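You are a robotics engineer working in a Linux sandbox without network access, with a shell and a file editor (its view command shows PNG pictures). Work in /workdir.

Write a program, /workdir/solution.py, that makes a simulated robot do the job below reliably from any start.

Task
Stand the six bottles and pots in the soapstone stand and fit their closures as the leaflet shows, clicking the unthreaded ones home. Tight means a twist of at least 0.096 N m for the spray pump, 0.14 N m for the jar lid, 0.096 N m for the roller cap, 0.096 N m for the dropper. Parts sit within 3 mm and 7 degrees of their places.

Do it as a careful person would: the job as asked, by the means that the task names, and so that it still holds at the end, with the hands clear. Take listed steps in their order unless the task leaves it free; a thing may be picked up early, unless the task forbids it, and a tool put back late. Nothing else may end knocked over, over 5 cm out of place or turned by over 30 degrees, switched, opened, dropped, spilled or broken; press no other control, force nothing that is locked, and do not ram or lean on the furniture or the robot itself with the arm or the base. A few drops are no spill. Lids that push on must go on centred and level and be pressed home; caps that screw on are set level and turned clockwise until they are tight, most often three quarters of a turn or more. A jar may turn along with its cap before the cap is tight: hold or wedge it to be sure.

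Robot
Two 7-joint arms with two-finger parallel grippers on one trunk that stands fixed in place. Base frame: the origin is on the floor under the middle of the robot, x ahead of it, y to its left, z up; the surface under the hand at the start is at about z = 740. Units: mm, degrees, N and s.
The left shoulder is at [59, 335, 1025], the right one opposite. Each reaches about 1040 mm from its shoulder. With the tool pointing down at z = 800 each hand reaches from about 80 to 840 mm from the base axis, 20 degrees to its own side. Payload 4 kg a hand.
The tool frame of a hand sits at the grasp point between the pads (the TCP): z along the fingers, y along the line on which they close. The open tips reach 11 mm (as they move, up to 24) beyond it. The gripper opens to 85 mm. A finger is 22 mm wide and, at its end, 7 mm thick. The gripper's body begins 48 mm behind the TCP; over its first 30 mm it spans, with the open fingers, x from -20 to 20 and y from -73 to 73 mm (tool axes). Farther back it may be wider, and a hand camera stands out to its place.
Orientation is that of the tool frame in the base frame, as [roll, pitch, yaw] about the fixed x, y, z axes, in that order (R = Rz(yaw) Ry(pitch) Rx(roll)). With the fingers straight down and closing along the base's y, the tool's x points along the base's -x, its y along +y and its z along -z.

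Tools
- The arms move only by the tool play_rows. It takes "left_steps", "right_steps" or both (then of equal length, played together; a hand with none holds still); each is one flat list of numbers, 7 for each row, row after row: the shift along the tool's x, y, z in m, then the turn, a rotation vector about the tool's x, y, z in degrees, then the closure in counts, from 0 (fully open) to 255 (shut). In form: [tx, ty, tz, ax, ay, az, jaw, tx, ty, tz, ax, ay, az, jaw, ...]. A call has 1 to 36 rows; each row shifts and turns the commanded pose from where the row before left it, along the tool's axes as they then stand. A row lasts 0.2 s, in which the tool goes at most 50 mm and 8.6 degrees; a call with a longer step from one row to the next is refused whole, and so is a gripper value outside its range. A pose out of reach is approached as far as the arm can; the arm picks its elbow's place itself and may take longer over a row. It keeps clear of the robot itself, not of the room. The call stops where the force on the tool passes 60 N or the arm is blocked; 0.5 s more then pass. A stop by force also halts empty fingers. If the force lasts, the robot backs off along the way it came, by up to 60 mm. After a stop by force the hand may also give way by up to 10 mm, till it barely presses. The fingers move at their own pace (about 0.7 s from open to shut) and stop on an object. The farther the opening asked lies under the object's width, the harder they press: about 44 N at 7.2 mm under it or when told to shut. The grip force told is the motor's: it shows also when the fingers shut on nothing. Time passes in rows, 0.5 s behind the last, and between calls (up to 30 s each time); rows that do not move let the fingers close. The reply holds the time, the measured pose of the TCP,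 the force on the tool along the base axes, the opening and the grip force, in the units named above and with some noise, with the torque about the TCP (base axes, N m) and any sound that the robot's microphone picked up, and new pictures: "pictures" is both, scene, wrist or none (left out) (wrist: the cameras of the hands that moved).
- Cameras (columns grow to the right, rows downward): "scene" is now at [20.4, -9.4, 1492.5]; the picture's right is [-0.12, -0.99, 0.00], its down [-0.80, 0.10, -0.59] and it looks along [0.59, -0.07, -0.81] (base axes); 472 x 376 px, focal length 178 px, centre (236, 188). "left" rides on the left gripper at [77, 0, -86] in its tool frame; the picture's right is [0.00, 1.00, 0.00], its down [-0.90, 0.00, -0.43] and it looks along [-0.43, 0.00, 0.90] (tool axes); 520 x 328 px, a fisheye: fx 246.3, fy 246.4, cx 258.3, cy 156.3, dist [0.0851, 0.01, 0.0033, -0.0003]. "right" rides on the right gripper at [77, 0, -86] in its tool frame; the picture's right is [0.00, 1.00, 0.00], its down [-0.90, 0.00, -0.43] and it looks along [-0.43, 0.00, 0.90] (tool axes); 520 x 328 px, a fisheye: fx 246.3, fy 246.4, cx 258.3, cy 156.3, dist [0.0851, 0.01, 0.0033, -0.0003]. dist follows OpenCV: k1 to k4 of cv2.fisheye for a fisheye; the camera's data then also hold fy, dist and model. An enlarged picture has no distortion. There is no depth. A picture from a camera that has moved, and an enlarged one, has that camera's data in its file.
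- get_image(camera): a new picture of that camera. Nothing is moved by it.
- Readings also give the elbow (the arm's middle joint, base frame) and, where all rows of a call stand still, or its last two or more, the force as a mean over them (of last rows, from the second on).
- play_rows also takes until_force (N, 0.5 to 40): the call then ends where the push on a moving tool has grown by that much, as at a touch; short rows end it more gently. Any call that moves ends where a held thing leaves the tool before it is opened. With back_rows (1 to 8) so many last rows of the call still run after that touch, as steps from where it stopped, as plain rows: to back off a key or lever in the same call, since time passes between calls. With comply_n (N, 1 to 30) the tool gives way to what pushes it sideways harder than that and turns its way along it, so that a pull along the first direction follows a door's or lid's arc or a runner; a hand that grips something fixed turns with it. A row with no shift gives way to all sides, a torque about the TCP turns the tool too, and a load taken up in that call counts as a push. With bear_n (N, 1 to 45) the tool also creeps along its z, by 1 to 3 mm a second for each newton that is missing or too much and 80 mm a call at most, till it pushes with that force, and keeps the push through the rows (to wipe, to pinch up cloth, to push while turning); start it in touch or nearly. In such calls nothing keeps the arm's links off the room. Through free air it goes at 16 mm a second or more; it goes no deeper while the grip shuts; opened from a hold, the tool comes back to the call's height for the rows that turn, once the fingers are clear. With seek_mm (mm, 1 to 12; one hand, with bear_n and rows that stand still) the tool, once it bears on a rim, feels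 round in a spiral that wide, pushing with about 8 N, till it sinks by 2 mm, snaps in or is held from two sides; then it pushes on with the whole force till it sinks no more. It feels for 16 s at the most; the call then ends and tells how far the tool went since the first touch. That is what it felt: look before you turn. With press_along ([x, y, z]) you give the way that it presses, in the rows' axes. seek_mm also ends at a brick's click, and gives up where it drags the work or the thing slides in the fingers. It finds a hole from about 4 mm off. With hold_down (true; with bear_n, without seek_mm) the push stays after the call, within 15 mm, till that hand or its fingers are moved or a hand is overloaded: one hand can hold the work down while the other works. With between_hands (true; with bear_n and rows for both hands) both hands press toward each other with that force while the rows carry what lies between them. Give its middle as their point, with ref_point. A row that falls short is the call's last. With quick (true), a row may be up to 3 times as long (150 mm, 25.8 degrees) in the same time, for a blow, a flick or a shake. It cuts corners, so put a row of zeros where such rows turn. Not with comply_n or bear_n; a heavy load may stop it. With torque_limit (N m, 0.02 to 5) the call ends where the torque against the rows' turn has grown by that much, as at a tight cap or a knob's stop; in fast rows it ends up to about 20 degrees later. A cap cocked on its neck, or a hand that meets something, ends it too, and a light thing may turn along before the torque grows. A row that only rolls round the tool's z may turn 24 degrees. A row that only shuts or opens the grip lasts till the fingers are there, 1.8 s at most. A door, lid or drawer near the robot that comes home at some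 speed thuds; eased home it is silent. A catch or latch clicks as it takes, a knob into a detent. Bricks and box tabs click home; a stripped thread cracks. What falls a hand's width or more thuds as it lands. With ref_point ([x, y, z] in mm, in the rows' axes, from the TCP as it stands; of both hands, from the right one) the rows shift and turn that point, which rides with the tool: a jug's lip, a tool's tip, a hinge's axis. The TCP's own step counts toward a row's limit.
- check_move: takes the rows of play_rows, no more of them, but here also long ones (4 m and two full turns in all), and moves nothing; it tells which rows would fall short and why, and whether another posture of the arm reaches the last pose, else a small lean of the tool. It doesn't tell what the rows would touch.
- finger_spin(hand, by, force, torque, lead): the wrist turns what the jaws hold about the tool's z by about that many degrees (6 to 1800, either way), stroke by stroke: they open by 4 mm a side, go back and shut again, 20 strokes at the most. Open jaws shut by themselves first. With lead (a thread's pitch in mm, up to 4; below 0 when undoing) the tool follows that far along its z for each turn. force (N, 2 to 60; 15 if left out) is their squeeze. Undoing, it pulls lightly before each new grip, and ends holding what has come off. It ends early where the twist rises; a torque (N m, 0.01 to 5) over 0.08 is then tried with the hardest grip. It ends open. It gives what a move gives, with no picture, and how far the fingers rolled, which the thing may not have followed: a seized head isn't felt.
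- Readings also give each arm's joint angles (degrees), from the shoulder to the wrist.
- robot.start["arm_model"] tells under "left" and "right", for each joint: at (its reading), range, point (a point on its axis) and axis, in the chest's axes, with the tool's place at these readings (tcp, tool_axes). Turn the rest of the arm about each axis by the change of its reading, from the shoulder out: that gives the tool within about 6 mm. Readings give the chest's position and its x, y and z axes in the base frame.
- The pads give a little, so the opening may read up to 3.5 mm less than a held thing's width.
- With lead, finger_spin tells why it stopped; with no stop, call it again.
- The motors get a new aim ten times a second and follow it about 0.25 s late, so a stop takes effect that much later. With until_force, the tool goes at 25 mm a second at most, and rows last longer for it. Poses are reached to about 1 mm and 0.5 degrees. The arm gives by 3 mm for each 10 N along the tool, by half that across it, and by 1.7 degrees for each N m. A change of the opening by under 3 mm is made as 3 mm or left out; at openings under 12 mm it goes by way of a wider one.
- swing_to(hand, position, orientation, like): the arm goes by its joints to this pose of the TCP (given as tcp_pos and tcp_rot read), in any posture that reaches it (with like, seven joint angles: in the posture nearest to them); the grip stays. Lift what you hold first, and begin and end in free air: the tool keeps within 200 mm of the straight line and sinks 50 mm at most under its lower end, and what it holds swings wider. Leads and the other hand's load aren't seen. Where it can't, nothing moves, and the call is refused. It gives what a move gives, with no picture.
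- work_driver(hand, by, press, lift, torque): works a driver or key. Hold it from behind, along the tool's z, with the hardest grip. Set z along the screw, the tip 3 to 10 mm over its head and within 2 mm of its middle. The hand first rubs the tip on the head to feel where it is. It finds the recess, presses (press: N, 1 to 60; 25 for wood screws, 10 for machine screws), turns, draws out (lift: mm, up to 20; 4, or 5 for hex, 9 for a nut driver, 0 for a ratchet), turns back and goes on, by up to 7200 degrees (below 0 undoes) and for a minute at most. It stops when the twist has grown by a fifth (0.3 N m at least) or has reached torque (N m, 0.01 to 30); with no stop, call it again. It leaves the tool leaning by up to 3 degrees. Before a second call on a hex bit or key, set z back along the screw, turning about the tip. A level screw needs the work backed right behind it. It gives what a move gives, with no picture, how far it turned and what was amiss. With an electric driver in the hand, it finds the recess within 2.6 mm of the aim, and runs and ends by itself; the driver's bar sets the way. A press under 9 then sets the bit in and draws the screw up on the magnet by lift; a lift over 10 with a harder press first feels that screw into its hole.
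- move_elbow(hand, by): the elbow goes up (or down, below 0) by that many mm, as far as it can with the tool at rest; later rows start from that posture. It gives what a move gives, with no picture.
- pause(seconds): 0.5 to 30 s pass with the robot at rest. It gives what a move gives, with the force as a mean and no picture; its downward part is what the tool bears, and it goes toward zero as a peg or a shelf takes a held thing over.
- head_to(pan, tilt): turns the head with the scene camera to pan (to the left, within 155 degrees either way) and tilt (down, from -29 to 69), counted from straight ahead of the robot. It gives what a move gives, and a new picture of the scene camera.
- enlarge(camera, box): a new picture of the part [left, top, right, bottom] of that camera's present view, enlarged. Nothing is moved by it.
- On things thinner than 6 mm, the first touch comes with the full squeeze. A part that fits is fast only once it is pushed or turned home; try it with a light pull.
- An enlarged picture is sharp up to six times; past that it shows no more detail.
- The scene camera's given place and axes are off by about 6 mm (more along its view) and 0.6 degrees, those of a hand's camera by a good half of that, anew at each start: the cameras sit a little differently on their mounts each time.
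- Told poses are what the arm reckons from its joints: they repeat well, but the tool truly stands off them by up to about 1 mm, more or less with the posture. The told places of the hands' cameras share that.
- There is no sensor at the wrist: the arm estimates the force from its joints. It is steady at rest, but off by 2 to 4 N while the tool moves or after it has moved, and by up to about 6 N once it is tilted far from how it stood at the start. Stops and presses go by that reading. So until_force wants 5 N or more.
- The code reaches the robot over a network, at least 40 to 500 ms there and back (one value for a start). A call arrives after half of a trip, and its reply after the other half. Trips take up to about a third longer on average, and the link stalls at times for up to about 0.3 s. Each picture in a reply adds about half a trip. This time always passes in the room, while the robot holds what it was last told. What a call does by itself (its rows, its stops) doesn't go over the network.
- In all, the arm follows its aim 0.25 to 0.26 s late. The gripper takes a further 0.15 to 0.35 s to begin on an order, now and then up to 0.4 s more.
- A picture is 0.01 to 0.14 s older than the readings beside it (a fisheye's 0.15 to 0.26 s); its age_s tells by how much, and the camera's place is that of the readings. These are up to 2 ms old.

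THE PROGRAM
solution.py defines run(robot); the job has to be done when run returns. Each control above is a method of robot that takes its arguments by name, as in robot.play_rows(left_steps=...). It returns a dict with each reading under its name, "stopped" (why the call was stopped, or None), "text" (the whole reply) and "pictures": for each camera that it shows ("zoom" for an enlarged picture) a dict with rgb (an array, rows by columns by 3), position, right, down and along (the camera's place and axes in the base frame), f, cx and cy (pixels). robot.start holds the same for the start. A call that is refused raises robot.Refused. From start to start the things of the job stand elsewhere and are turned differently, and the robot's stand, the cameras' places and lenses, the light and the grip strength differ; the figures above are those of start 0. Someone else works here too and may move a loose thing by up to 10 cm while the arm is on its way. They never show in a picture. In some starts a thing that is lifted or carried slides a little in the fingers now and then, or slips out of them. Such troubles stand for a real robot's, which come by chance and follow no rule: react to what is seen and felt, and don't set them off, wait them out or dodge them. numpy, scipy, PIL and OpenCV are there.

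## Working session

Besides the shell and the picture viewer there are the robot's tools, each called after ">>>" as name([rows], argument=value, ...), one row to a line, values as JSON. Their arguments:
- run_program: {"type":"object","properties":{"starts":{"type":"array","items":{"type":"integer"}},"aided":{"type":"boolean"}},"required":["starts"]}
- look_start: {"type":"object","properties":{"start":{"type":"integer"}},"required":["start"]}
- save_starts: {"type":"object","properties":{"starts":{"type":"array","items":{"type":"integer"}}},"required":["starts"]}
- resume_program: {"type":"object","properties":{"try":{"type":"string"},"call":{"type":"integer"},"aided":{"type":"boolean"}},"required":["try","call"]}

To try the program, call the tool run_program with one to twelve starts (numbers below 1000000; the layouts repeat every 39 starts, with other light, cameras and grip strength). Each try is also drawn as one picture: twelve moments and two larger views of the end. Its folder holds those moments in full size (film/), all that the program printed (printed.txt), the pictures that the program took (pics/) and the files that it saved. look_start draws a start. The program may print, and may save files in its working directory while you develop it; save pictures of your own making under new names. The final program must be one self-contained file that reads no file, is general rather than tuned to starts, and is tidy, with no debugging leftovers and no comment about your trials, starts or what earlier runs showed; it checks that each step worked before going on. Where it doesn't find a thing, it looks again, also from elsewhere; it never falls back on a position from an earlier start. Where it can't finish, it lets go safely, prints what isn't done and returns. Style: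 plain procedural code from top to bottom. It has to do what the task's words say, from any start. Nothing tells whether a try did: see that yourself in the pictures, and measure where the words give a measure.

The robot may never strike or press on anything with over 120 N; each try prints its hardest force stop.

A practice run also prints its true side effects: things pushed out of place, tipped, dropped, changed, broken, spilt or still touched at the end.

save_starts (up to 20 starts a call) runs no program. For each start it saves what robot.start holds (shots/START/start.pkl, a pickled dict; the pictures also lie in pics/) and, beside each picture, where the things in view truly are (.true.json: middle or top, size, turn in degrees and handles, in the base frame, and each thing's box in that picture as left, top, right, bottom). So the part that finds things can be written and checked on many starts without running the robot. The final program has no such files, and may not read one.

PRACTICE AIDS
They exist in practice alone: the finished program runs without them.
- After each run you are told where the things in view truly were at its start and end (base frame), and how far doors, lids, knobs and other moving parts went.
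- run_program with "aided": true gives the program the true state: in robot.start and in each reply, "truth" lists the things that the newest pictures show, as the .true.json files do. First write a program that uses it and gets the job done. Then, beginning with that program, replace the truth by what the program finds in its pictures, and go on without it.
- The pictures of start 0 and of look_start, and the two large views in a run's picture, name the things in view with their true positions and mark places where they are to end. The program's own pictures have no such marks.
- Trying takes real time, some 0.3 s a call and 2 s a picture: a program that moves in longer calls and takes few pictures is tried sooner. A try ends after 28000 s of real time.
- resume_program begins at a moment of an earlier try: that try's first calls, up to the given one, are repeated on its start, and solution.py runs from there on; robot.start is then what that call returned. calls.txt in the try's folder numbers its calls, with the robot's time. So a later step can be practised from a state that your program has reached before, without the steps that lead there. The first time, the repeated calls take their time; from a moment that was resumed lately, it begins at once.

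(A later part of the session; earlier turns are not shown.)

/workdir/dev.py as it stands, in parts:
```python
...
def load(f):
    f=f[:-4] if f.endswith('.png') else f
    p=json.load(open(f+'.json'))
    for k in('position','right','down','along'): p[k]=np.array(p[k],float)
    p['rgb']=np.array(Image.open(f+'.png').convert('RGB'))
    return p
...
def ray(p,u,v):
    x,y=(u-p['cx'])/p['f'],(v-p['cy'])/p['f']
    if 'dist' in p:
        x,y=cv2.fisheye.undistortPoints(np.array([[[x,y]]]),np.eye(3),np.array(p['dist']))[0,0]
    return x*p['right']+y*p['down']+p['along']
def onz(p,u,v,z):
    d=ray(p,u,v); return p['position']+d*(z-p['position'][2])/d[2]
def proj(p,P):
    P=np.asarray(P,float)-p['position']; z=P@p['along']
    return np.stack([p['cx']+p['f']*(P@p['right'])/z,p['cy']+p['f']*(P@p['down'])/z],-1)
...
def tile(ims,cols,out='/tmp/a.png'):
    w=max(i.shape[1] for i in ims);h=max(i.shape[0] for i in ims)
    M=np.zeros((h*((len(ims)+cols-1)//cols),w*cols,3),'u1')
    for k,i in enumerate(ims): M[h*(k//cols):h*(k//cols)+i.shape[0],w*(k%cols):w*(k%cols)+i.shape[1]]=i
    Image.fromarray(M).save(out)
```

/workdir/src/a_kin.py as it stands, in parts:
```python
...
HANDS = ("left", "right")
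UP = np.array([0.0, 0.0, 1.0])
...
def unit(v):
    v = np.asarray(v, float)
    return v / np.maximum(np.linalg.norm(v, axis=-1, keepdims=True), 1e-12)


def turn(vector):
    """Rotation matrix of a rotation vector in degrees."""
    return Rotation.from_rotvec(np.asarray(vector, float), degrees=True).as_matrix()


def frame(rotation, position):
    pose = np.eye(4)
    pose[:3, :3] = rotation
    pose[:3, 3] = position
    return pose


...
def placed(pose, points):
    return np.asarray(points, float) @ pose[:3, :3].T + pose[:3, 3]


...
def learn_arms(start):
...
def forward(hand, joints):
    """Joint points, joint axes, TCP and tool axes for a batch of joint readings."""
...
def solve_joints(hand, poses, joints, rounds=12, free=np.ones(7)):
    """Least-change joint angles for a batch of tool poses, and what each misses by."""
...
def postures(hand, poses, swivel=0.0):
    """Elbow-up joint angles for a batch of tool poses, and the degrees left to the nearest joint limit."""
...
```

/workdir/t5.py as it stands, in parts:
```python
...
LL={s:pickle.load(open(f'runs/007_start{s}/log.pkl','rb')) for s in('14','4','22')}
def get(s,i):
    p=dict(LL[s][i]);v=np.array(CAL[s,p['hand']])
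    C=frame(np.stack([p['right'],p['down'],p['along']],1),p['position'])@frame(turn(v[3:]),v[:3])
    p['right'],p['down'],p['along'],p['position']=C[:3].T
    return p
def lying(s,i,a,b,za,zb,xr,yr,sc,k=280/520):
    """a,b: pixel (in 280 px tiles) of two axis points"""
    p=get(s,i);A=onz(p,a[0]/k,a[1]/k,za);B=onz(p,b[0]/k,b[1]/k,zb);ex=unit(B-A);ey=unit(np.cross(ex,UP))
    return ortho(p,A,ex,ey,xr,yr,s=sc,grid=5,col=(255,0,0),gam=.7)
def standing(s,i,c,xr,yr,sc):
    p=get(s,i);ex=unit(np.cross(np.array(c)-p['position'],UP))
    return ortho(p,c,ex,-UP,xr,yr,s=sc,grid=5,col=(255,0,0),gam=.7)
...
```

View /tmp/a.png

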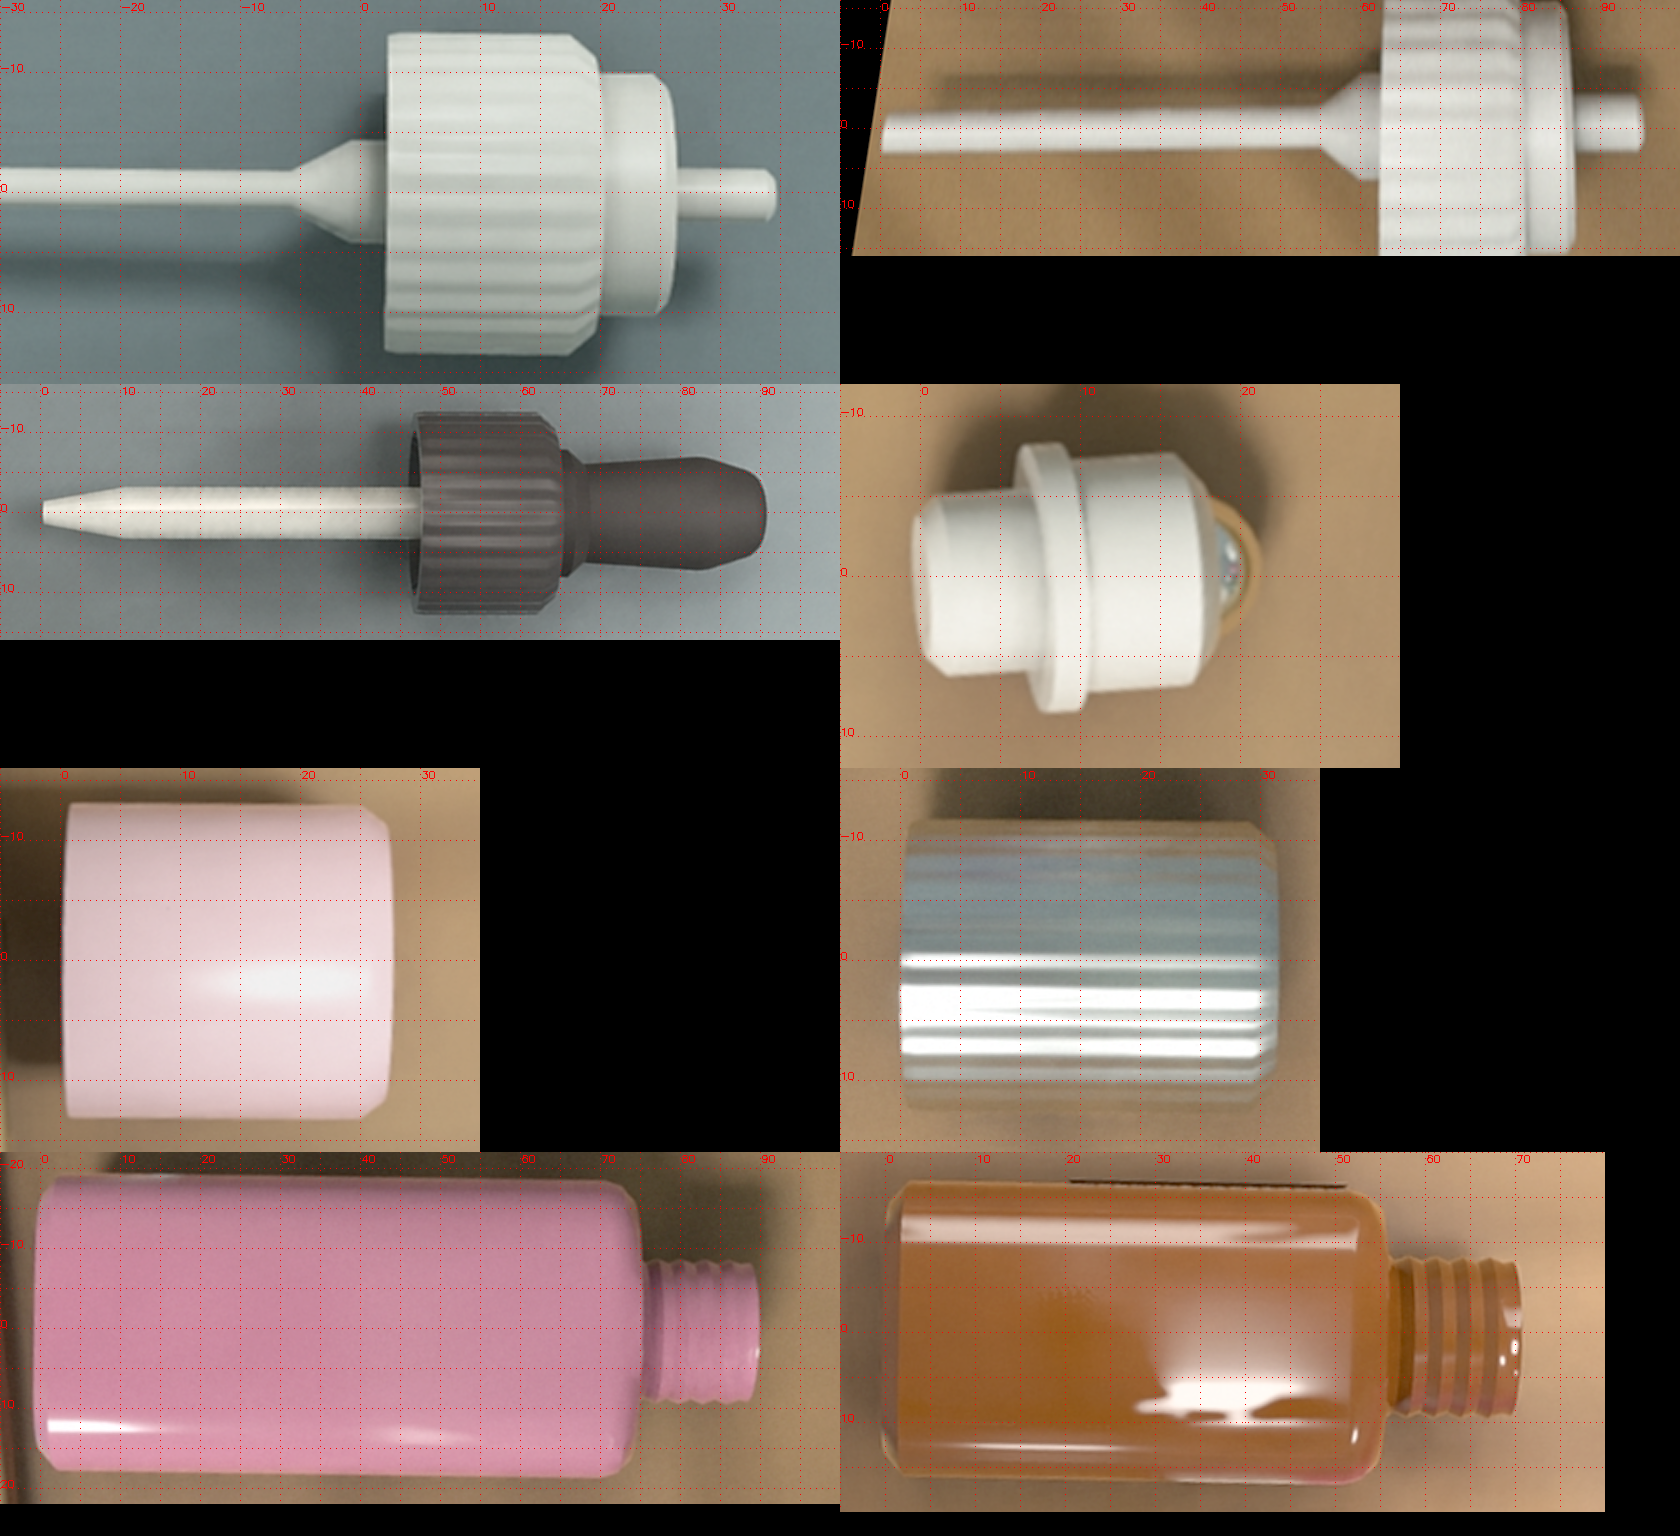

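```bash
cd /workdir; cat > t6.py <<'EOF'
exec(open('src/a_kin.py').read())
import pickle,glob
np.set_printoptions(precision=2,suppress=True,linewidth=170)
learn_arms(pickle.load(open('shots/0/start.pkl','rb')))
for h in HANDS:
    Q=[]
    for f in sorted(glob.glob('runs/00[67]*/log.pkl')):
        for p in pickle.load(open(f,'rb')):
            if p['hand']==h and p['tag']!='self':
                q=p['now'][h+'_joint angles']
                if not Q or np.abs(np.array(q)-Q[-1]).max()>1: Q.append(q)
    Q=np.array(Q)
    pts,ax,tcp,R=forward(h,Q)
    J=np.concatenate([np.cross(ax,tcp[:,None]-pts)/300,ax],2)
    N=np.array([np.linalg.svd(j.T)[2][-1] for j in J]);N*=np.sign(N[:,2:3])
    sh,el,wr=pts[:,1],pts[:,3],pts[:,5]
    u=unit(wr-sh);up=unit(UP-(u@UP)[:,None]*u);e=unit((el-sh)-((el-sh)*u).sum(1)[:,None]*u)
    sw=np.degrees(np.arctan2((e*np.cross(up,u)).sum(1),(e*up).sum(1)))
    poses=np.array([frame(r,t) for r,t in zip(R,tcp)])
    q0,room=postures(h,poses)
    ok=(room>0)&(Q[:,5]>10)
    print(h,len(Q),ok.sum())
    A=np.c_[q0[:,0],q0[:,4],q0[:,6],np.ones(len(Q))]
    for y,n in((sw,'swivel'),(Q[:,2],'j3')):
        c=np.linalg.lstsq(A[ok],y[ok],rcond=None)[0];print(n,c,np.std(y[ok]),np.std((y-A@c)[ok]),np.abs((y-A@c)[ok]).max())
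    if h=='left':
        o=np.argsort(q0[:,6])
        print(np.c_[q0[:,[0,1,4,5,6]],Q[:,2],sw,(N*Q).sum(1)][o][ok[o]][::3].round())
EOF
python3 t6.py
```

```text
left 97 89
swivel [ 0.14 -0.2   0.12 13.95] 23.817471490774683 19.55145092654764 45.609358014915934
j3 [  0.02   0.21  -0.14 -23.3 ] 29.084512286482607 23.985505166062037 52.55109748363398
[[  72.   53.   55.   70. -171.   32.  -26.  -42.]
 [  72.   54.   53.   74. -166.  -20.   18.  -95.]
 [  58.   60.  114.   61. -163.  -12.   12.   -5.]
 [  76.   61.   47.   88. -153.   21.  -17.  -37.]
 [  40.   57.   78.   68. -150.  -15.   14.  -77.]
 [  66.   64.  100.   61. -149.  -15.   15.  -43.]
 [  49.   62.   67.   76. -141.   44.  -39.  -25.]
 [  42.   57.   72.   72. -137.   46.  -40.  -29.]
 [  47.   60.   67.   77. -133.   25.  -20.  -40.]
 [  74.   30.   72.   51. -128.   44.  -24.  -17.]
 [  69.   38.   67.   51. -116.   16.  -10.  -22.]
 [  42.   47.   10.   87. -103.   23.  -17.   15.]
 [  46.   18.   46.   25.  -86.  -47.   21.  -92.]
 [  56.   33.   24.   80.  -79.   -3.    3.  -23.]
 [  53.   53.   24.   95.  -69.    6.   -3.  -14.]
 [  52.   30.   24.   53.  -64.   15.   -8.    7.]
 [  47.   60.   21.   63.  -54.  -44.   41. -100.]
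 [  49.   31.   24.   30.  -48.  -13.    8.  -42.]
 [  33.   44.   21.   41.  -46.  -64.   53. -136.]
 [  47.   42.   18.   39.  -38.   -6.    5.  -26.]
 [  37.   54.    0.   92.  -37.  -25.   24.  -46.]
 [  16.   34.   15.   28.  -27.   -4.    3.  -27.]
 [  14.   34.   10.   37.  -21.  -19.   12.  -48.]
 [   6.   21.    8.   18.  -13.  -17.    8.  -47.]
 [   2.    8.    5.   17.   -6.  -12.    2.  -19.]
 [  40.   62.   -3.   92.   20.  -23.   26.  -30.]
 [  39.   42.   -4.   71.   22.   -9.    8.    7.]
 [  29.   44.  -20.   82.   94.  -30.   25.    1.]
 [  44.   50.    0.   89.  126.  -42.   38.  -41.]
 [  58.   58.  126.   81.  163.    2.   -0.  -47.]]
right 86 82
swivel [-0.24  0.17 -0.17  1.42] 23.219552360753244 12.381961330501216 38.17932183253564
j3 [-0.13  0.22 -0.23 -3.49] 32.81534459922633 15.709757758419595 33.94089523814088
```

```bash
cd /workdir; cat > t7.py <<'EOF'
exec(open('src/a_kin.py').read())
import pickle,glob
np.set_printoptions(precision=2,suppress=True,linewidth=170)
learn_arms(pickle.load(open('shots/0/start.pkl','rb')))
for h in HANDS:
    A=[];B=[];DT=[]
    for f in sorted(glob.glob('runs/00[67]*/log.pkl')):
        L=[p for p in pickle.load(open(f,'rb')) if p['hand']==h and p['tag']=='stand']
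        for a,b in zip(L[:-1],L[1:]):
            A.append(a['now'][h+'_joint angles']);B.append(b['now'][h+'_joint angles']);DT.append(b['now']['time_s']-a['now']['time_s'])
    A=np.array(A);B=np.array(B);DT=np.array(DT)
    _,_,t,R=forward(h,B);q1,room=postures(h,np.array([frame(r,x) for r,x in zip(R,t)]))
    ok=(room>0)&(A[:,5]>12)&(B[:,5]>12);A,B,q1,DT=A[ok],B[ok],q1[ok],DT[ok]
    PS=[]
    for s in np.linspace(0,1,25)[1:]:
        _,_,t,R=forward(h,A+s*(q1-A));PS.append(np.array([frame(r,x) for r,x in zip(R,t)]))
    def sim(v):
        q=A.copy()
        for P in PS:
            q=q-(DT[:,None]/24)*v[7]*.1*(q-np.r_[v[8]*30,v[9]*30,v[10]*30,v[11]*30,0,v[12]*30,0])
            q,_=solve_joints(h,P,q,3,np.exp(v[:7]*.5))
        return q
    print(h,len(A),'minnorm j3 rms',np.std((sim(np.zeros(13))-B)[:,2]),'vs const',np.std((A-B)[:,2]),np.std(B[:,2]))
    r=optimize.least_squares(lambda v:np.r_[(sim(v)-B)[:,2],v*.5],np.zeros(13)+.01,diff_step=1e-2,max_nfev=25,loss='soft_l1',f_scale=3)
    print(r.x,np.std(r.fun[:len(A)]),np.median(np.abs(r.fun[:len(A)])))
    print(r.fun[:len(A)].round())
EOF
time python3 t7.py
```

```text
left 24 minnorm j3 rms 0.7973575390697868 vs const 27.18042596346782 23.77474588017013
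[ 0.14 -0.44  0.41 -0.03  0.17  0.12  0.31  0.03  0.1   0.36  0.38  0.   -0.09] 0.6313025674082801 0.3958223320004963
[-0. -1. -1.  0.  0.  0.  0. -1. -0.  0.  1.  1.  0.  1. -1. -0.  2. -1.  0. -0. -0.  0. -0.  0.]
right 40 minnorm j3 rms 1.2858957548402272 vs const 30.93388069738422 31.14592659963739
[-0.02 -0.13 -0.41  1.42 -0.16 -0.5  -0.34 -0.09  0.04  3.05  0.52 -0.06 -2.19] 0.9290190834615532 0.6245675958051464
[-1. -3.  0. -0. -0.  1.  0.  0.  0.  1. -1.  2.  1. -0. -0. -1.  0.  1. -1.  1. -1. -0.  0. -2.  0.  0.  1. -1.  1. -0. -1. -1.  1. -1. -0. -0.  0.  1. -1.  1.]
real	0m13.795s
user	0m13.509s
sys	0m0.236s
```

```bash
cd /workdir; cat > t8.py <<'EOF'
from t5 import *
def tri(s,ia,a,ib,b,k):
    A=np.zeros((3,3));B=np.zeros(3)
    for i,u in((ia,a),(ib,b)):
        p=get(s,i);d=unit(ray(p,u[0]/k,u[1]/k));M=np.eye(3)-np.outer(d,d);A+=M;B+=M@p['position']
    return np.linalg.solve(A,B)
k=280/520;k2=256/520
def st(s,top,uv,side,ztop,z0,h,w,sc,k=k):
    c=onz(get(s,top),uv[0]/k,uv[1]/k,ztop);c[2]=z0
    return standing(s,side,c,(-w,w),(-h-8,12),sc)
ims=[st('22',50,(135,143),51,822,750,78,24,6.5),st('14',47,(149,138),48,784,750,48,36,7.5),st('14',12,(137,141),13,790,750,46,26,9),
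 st('4',15,(143,145),16,802,740,72,34,6.5),st('14',49,(139,128),50,764,750,20,26,10,k2),st('14',53,(141,125),54,764,750,16,14,16,k2),
 st('22',63,(127,128),64,764,740,40,34,8,k2),st('14',51,(138,128),52,847,750,100,24,5,k2)]
tile(ims,4)
A=[p for p in LL['14'] if p['tag']=='area']+[p for p in LL['4'] if p['tag']=='area']
tile([cv2.putText(cv2.resize(p['rgb'],(200,200),interpolation=cv2.INTER_AREA),str(i),(2,14),0,.5,(255,0,0)) for i,p in enumerate(A)],8,'/tmp/b.png')
print([[i for i,p in enumerate(LL[s]) if p['tag']=='area'][0] for s in('14','4')],len(A))
EOF
python3 t8.py
```

```text
[20, 21] 32
```

View /tmp/a.png

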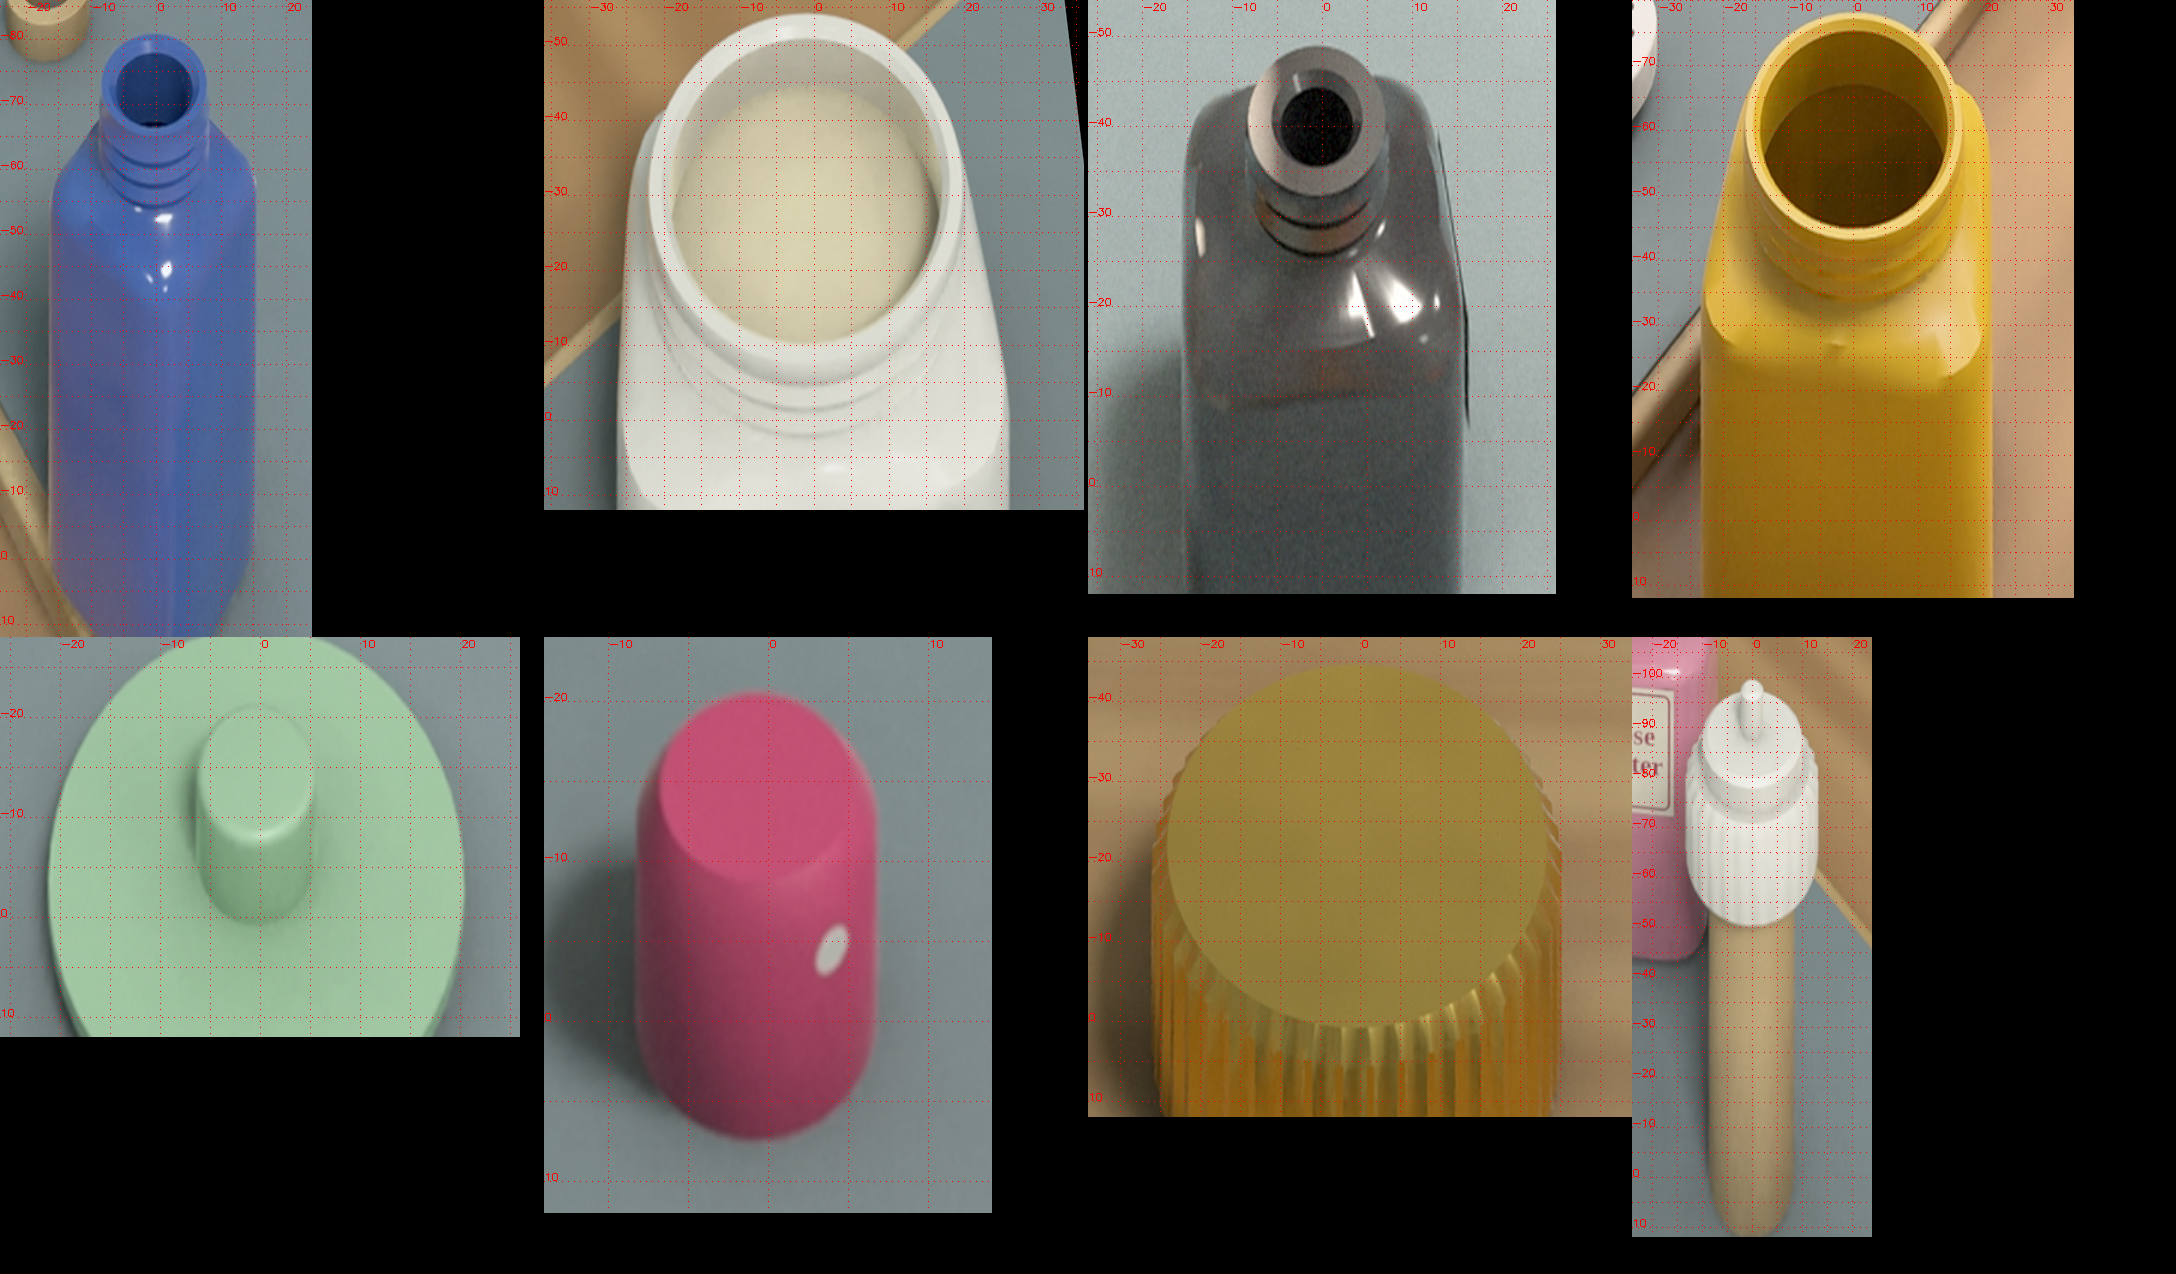

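View /tmp/b.png

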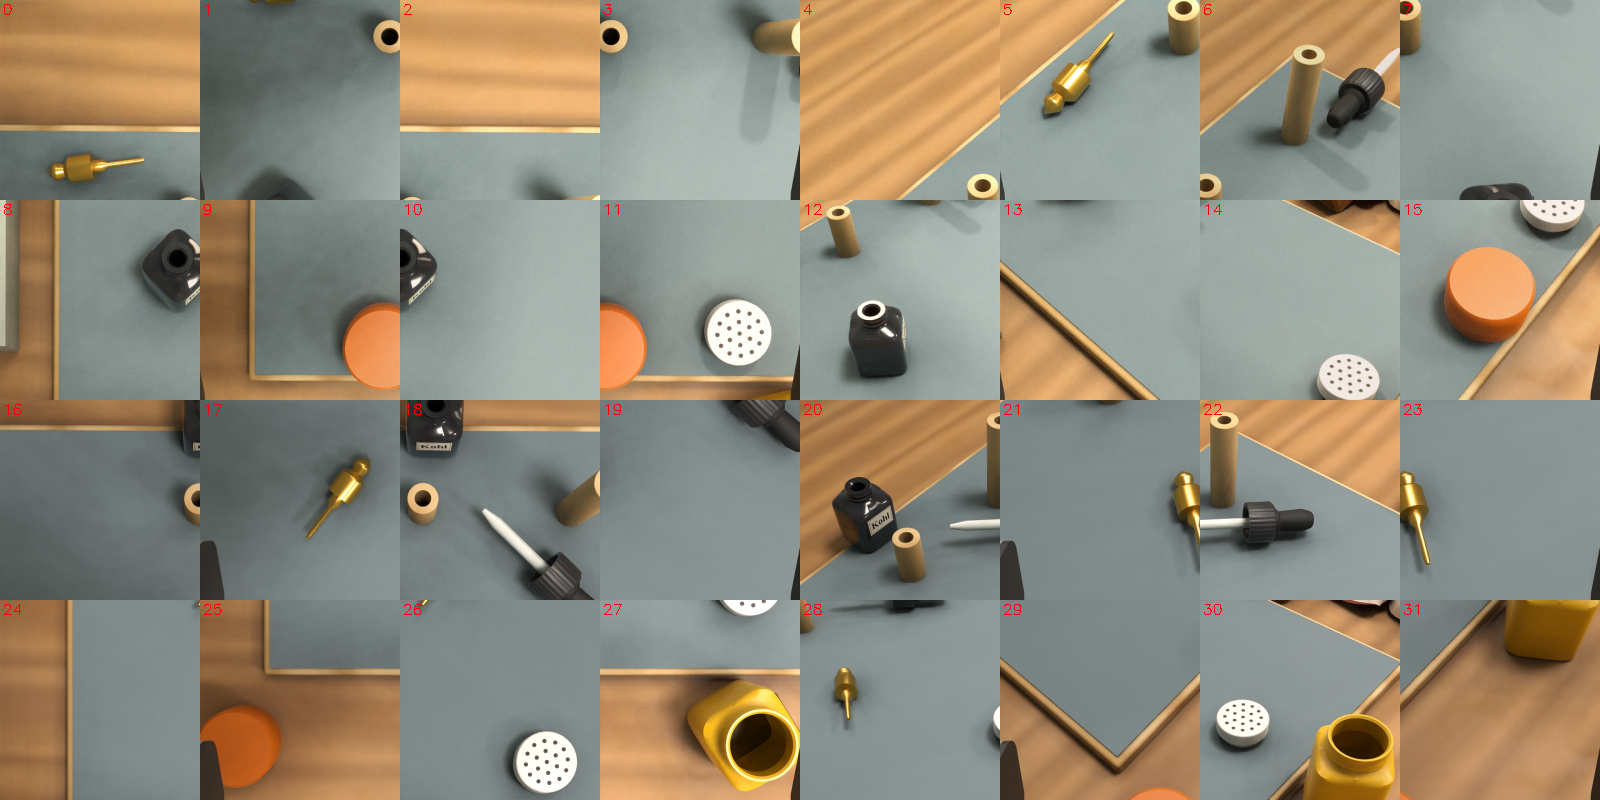

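```bash
cd /workdir; cat > t9.py <<'EOF'
from t5 import *
k=200/520
ims=[lying('4',22,(107,138),(166,60),757.5,757.5,(-5,70),(-12,12),11,k)]
c=onz(get('14',31),139/k,133/k,764);c[2]=750
ims.append(standing('14',15,c,(-24,24),(-36,20),8))
c=onz(get('14',29),184/k,149/k,772);c[2]=750
ims.append(standing('14',35,c,(-28,28),(-46,20),7))
p=get('14',50);c=onz(get('14',49),139*520/256,128*520/256,764);c[2]=750
ims.append(standing('14',50,c,(-28,28),(-30,24),8))
tile(ims,4)
# sleeves and boards
print(onz(get('14',26),109/k,54/k,815),onz(get('14',23),12/k,37/k,775))
EOF
python3 t9.py
```

```text
[ 653.94318105 -484.63444458  815.        ] [ 654.78001795 -402.79043569  775.        ]
```

View /tmp/a.png

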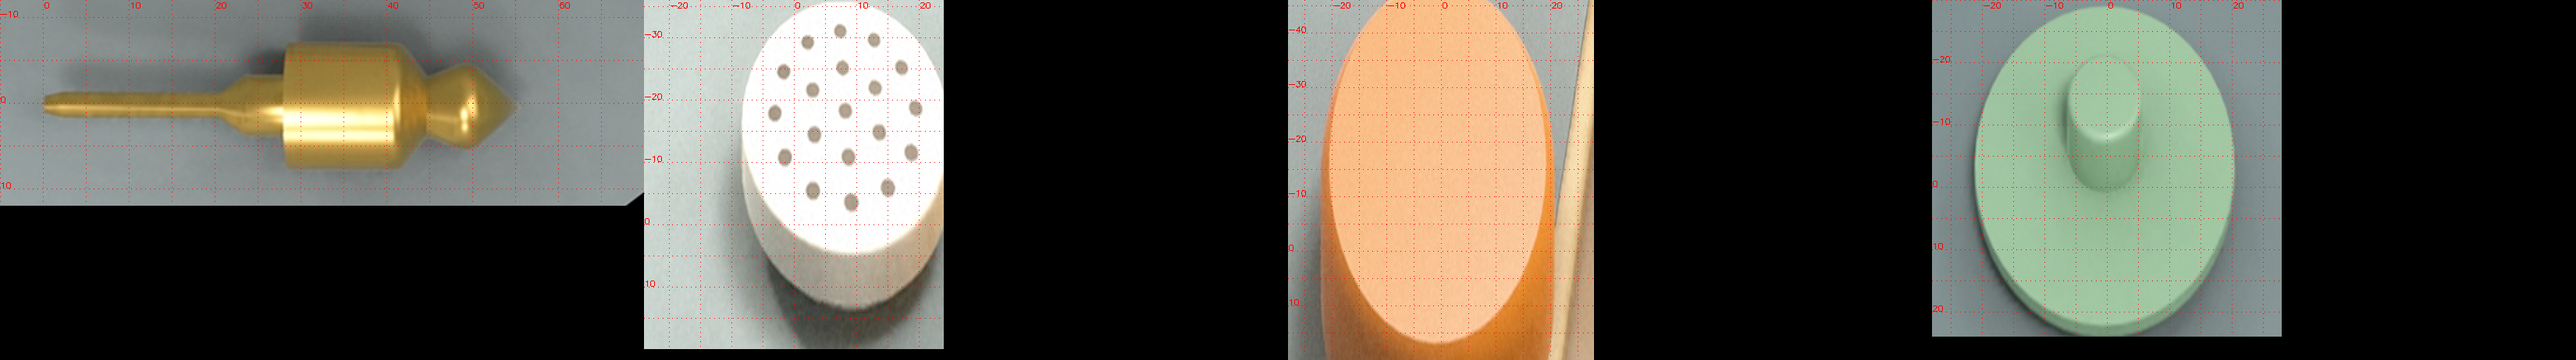

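```bash
cd /workdir; cat > src/b_shapes.py <<'EOF'


def bottle(half, corner, shoulder, neck, height):
    """Outline of a square bottle as rings (height, half width, corner radius)."""
    return [(0, half - 2, corner - 1), (2, half, corner), (shoulder - 4, half, corner),
            (shoulder - 1.2, half - 1.6, corner), (shoulder, neck, neck), (height, neck, neck)]


def lathed(*profile):
    """Outline of a round thing from (height, radius) pairs."""
    return [(z, r, r) for z, r in profile]


PARTS = {
    "almond oil bottle": dict(rings=bottle(16, 5.5, 54, 8.6, 68), mouth=(68, 6.3)),
    "roller bottle": dict(rings=bottle(13, 4.5, 59, 8.1, 72), mouth=(72, 6.2)),
    "rose water bottle": dict(rings=bottle(18, 6, 72, 8.6, 86), mouth=(86, 6.3)),
    "powder shaker": dict(rings=bottle(21, 7.5, 50, 16.7, 62), mouth=(62, 14.6)),
    "kohl pot": dict(rings=bottle(15, 5, 32, 7.7, 40), mouth=(40, 5)),
    "cream jar": dict(rings=bottle(24, 8.5, 23, 21.2, 34), mouth=(34, 18.5)),
    "spray pump": dict(rings=lathed((0, 1.5), (54, 1.5), (59, 4.3), (62, 4.3), (62, 13), (77.3, 13), (79.5, 11),
                                    (79.5, 10), (85, 10), (86, 9), (86, 2), (94, 2))),
    "spray nozzle": dict(rings=lathed((0, 7.5), (12.5, 7.5), (14, 6.2)), mouth=(0, 3)),
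    "spray cap": dict(rings=lathed((0, 13), (24, 13), (26, 11.3)), mouth=(0, 11)),
    "roller ball insert": dict(rings=lathed((0, 4.3), (1.5, 5.7), (7, 5.7), (7, 8.5), (9.5, 8.5), (9.5, 7.25),
                                            (16.5, 7.25), (18.3, 5.5), (18.3, 4.2), (20, 3), (21, 0.8))),
    "roller cap": dict(rings=lathed((0, 11.8), (28.3, 11.8), (30, 10.3)), mouth=(0, 10)),
    "dropper": dict(rings=lathed((0, 1.5), (10, 3.2), (46, 3.2), (46, 12.4), (62, 12.4), (64, 10.5), (64, 8),
                                 (66, 8), (68, 6.3), (82, 7), (88.5, 5), (90, 3))),
    "inner disc": dict(rings=lathed((0, 17), (3, 18), (3, 20.5), (5, 20.5), (5, 5.8), (13, 5.8), (14, 5))),
    "jar lid": dict(rings=lathed((0, 25), (22, 25), (24, 23.3)), mouth=(0, 22.5)),
    "kohl stick": dict(rings=lathed((0, 1.1), (2, 1.5), (20, 1.5), (24, 3.6), (28, 3.6), (28, 7.2), (41, 7.2),
                                    (44.5, 4), (49.5, 5), (55, 0.3))),
    "sifter": dict(rings=lathed((0, 13), (1.5, 14), (6, 14), (6, 17), (13, 17), (14, 16.2))),
    "shaker cap": dict(rings=lathed((0, 21), (20, 21), (22, 19.4)), mouth=(0, 18)),
}


def prism(pose, half_x, half_y, low, high, corner=0.0):
    """A rounded box along a pose's z, as one row: axes, centre, half sizes, corner radius."""
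    centre = placed(pose, [0, 0, (low + high) / 2])
    return np.r_[pose[:3, :3].ravel(), centre, half_x, half_y, (high - low) / 2, corner]


def prism_distance(points, prisms):
    """Signed distances of points (..., n, 3) from prisms (..., 16)."""
    axes = prisms[..., :9].reshape(prisms.shape[:-1] + (3, 3))
    local = np.abs((points - prisms[..., None, 9:12]) @ axes) - prisms[..., None, 12:15]
    corner = prisms[..., None, 15]
    x, y, z = local[..., 0] + corner, local[..., 1] + corner, local[..., 2]
    side = np.hypot(np.maximum(x, 0), np.maximum(y, 0)) + np.minimum(np.maximum(x, y), 0) - corner
    return np.hypot(np.maximum(side, 0), np.maximum(z, 0)) + np.minimum(np.maximum(side, z), 0)


def part_prisms(name, pose):
    stack = []
    rings = PARTS[name]["rings"]
    for below, above in zip(rings[:-1], rings[1:]):
        _, half, corner = max(below, above, key=lambda ring: ring[1])
        if above[0] - below[0] < 0.1:
            continue
        if stack and abs(stack[-1][2] - half) < 1.7:
            stack[-1][1:] = [above[0], *max(stack[-1][2:], [half, corner])]
        else:
            stack.append([below[0], above[0], half, corner])
    return [prism(pose, half, half, low, high, corner) for low, high, half, corner in stack]


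def ring_points(rings):
    """Points round each ring, the outward directions there and the length that each point stands for."""
    rings = np.array(rings, float)
    flat, corner = (rings[:, 1] - rings[:, 2])[:, None, None], rings[:, 2, None, None]
    square = flat.max() > 0
    bends = np.radians(np.linspace(0, 90, 6) if square else np.arange(0, 90, 7.5))
    outward, offsets = np.c_[np.cos(bends), np.sin(bends)], np.ones((len(bends), 2))
    if square:
        outward = np.r_[outward, np.tile([0, 1], (6, 1))]
        offsets = np.r_[offsets, np.c_[np.linspace(1, -1, 8)[1:-1], np.ones(6)]]
    quarters = [turn([0, 0, 90 * k])[:2, :2].T for k in range(4)]
    outward, offsets = (np.concatenate([rows @ quarter for quarter in quarters]) for rows in (outward, offsets))
    level = np.broadcast_to(rings[:, 0, None, None], (len(rings), len(outward), 1))
    points = np.concatenate([flat * offsets + corner * outward, level], axis=2)
    lengths = np.linalg.norm(np.roll(points, 1, axis=1) - np.roll(points, -1, axis=1), axis=2) / 2
    return points, np.c_[outward, np.zeros(len(outward))], lengths


def prepare_shape(shape):
    """Add to a shape the surface points and normals that drawing and fitting it need."""
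    rings = np.array(shape["rings"], float)
    points, outward, lengths = ring_points(rings)
    rise = np.diff(points, axis=0)
    sides = unit(outward * rise[..., 2:] - UP * (rise * outward).sum(axis=2, keepdims=True))
    cap = np.broadcast_to(UP, (1,) + outward.shape)
    shape.update(rings=rings, points=points, outward=outward, lengths=lengths, height=rings[-1, 0],
                 normals=np.concatenate([-cap, sides, cap]), radius=rings[:, 1].max(),
                 square=bool((rings[:, 1] > rings[:, 2]).any()))
    levels = np.linspace(0.03, 0.97, 14) * shape["height"]
    inside = np.c_[levels, [np.interp(levels, rings[:, 0], rings[:, k]) for k in (1, 2)][0],
                   np.interp(levels, rings[:, 0], rings[:, 2])]
    shape["skin"] = np.concatenate([points[:, ::4], ring_points(inside)[0][:, ::4]]).reshape(-1, 3)
    return shape


def tip_reach(opening):
    """How far the fingertips stand out beyond the TCP at an opening."""
    return np.sqrt(57.5 ** 2 - (opening / 2 - 5.7) ** 2) - 33


def box_points(pose, half_x, half_y, low, high):
    steps = np.linspace(-1, 1, 6)
    grid = np.stack(np.meshgrid(steps, steps, steps), axis=-1).reshape(-1, 3)
    shell = grid[np.abs(grid).max(axis=1) == 1]
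    return placed(pose, shell * [half_x, half_y, (high - low) / 2] + [0, 0, (low + high) / 2])


def link_box(start, end, half_x, half_y):
    """A finger link between two points (y, z) of the tool frame."""
    run = np.subtract(end, start)
    rotation = turn([np.degrees(np.arctan2(-run[0], run[1])), 0, 0])
    return frame(rotation, [0, *start]), half_x, half_y, -half_y, np.linalg.norm(run) + half_y


def gripper_boxes(opening):
    """The hand in its tool frame as boxes; the first four are the fingers' ends."""
    tip, gap = tip_reach(opening), opening / 2
    swing = np.radians(43) * (1 - opening / 85.3)
    knuckle = np.array([30.6 + 31.8 * np.cos(swing - 0.13), -83.5 + 31.8 * np.sin(swing - 0.13)])
    boxes = []
    for half_x, near, far, low, high in ((11, 0, 7.3, -38, 0), (7, 7, 14, -38, -4), (12, 1, 20, -52, -37)):
        boxes += [(frame(np.eye(3), [0, side * (gap + (near + far) / 2), tip]), half_x, (far - near) / 2, low, high)
                  for side in (1, -1)]
    for side in (np.array([1, 1]), np.array([-1, 1])):
        boxes.append(link_box(knuckle * side, [gap + 25.5, tip - 51] * side, 15, 7))
        boxes.append(link_box([13.2, -77.5] * side, [gap + 7.5, tip - 44.5] * side, 19.5, 6.5))
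        boxes.append((frame(np.eye(3), [0, 22 * side[0], 0]), 16, 22, -98, -47))
    for yaw in (0, 45, 90, 135):
        boxes.append((frame(turn([0, 0, yaw]), [0, 0, 0]), 37, 15, -150, -97))
    boxes.append((frame(np.eye(3), [-44, 0, 0]), 12, 17, -122, -78))
    boxes.append((frame(turn([0, -25.4, 0]), [81, 0, -99]), 14, 14, -14, 14))
    boxes.append((frame(np.eye(3), [52, 0, 0]), 18, 6, -128, -100))
    boxes += [(frame(np.eye(3), [57, y, 0]), 23, 24, -164, -136) for y in (-23, 23)]
    return boxes


def nearest(poses, clusters, prisms, far=30.0):
    """Least distance, up to far, between prisms and each cluster of points carried by each pose."""
    gaps = np.full((len(poses), len(clusters)), far)
    centres = clusters.mean(axis=1)
    radii = np.linalg.norm(clusters - centres[:, None], axis=2).max(axis=1)
    reach = (np.linalg.norm(centres, axis=1) + radii).max()
    prisms = prisms[prism_distance(poses[:, :3, 3], prisms).min(axis=1) < reach + far]
    if len(prisms):
        middles = (centres @ poses[:, :3, :3].transpose(0, 2, 1) + poses[:, None, :3, 3]).reshape(-1, 3)
        rough = prism_distance(middles, prisms).reshape(len(prisms), len(poses), -1) - radii
        which, pose, cluster = np.nonzero(rough < far)
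        for at in range(0, len(which), 2000):
            w, p, c = which[at:at + 2000], pose[at:at + 2000], cluster[at:at + 2000]
            points = clusters[c] @ poses[p, :3, :3].transpose(0, 2, 1) + poses[p, None, :3, 3]
            np.minimum.at(gaps, (p, c), prism_distance(points, prisms[w]).min(axis=1))
    return gaps


def hand_points(opening):
    return np.array([box_points(*box) for box in gripper_boxes(opening)])


def arm_balls(hand, joints):
    """Centres of a chain of balls that fills the arm from the shoulder to the gripper."""
    points = forward(hand, np.asarray(joints, float))[0]
    corners = points[:, [1, 3, 5, 6]]
    return np.concatenate([corners[:, i, None] + np.linspace(0, 1, count)[:, None] *
                           (corners[:, i + 1] - corners[:, i])[:, None] for i, count in enumerate((9, 9, 6))], axis=1)
EOF
cat > t10.py <<'EOF'
from t5 import *
exec(open('src/b_shapes.py').read())
L=pickle.load(open('runs/006_start0/log.pkl','rb'))
G=[p for p in L if p['tag']=='grip']
ims=[]
for p in G[:4]:
    T=frame(Rotation.from_euler('xyz',p['now']['left_tcp_rot'],degrees=True).as_matrix(),np.array(p['now']['left_tcp_pos'])+[-2.7,0,-3])
    im=p['rgb'].copy()
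    for c in hand_points(p['now']['left_gripper_width']):
        uv=proj(p,placed(T,c));cv2.polylines(im,[cv2.convexHull(uv.astype('i4'))],True,(255,0,0))
    ims.append(im)
tile(ims,4)
EOF
python3 t10.py
```

```text
(no output)
```

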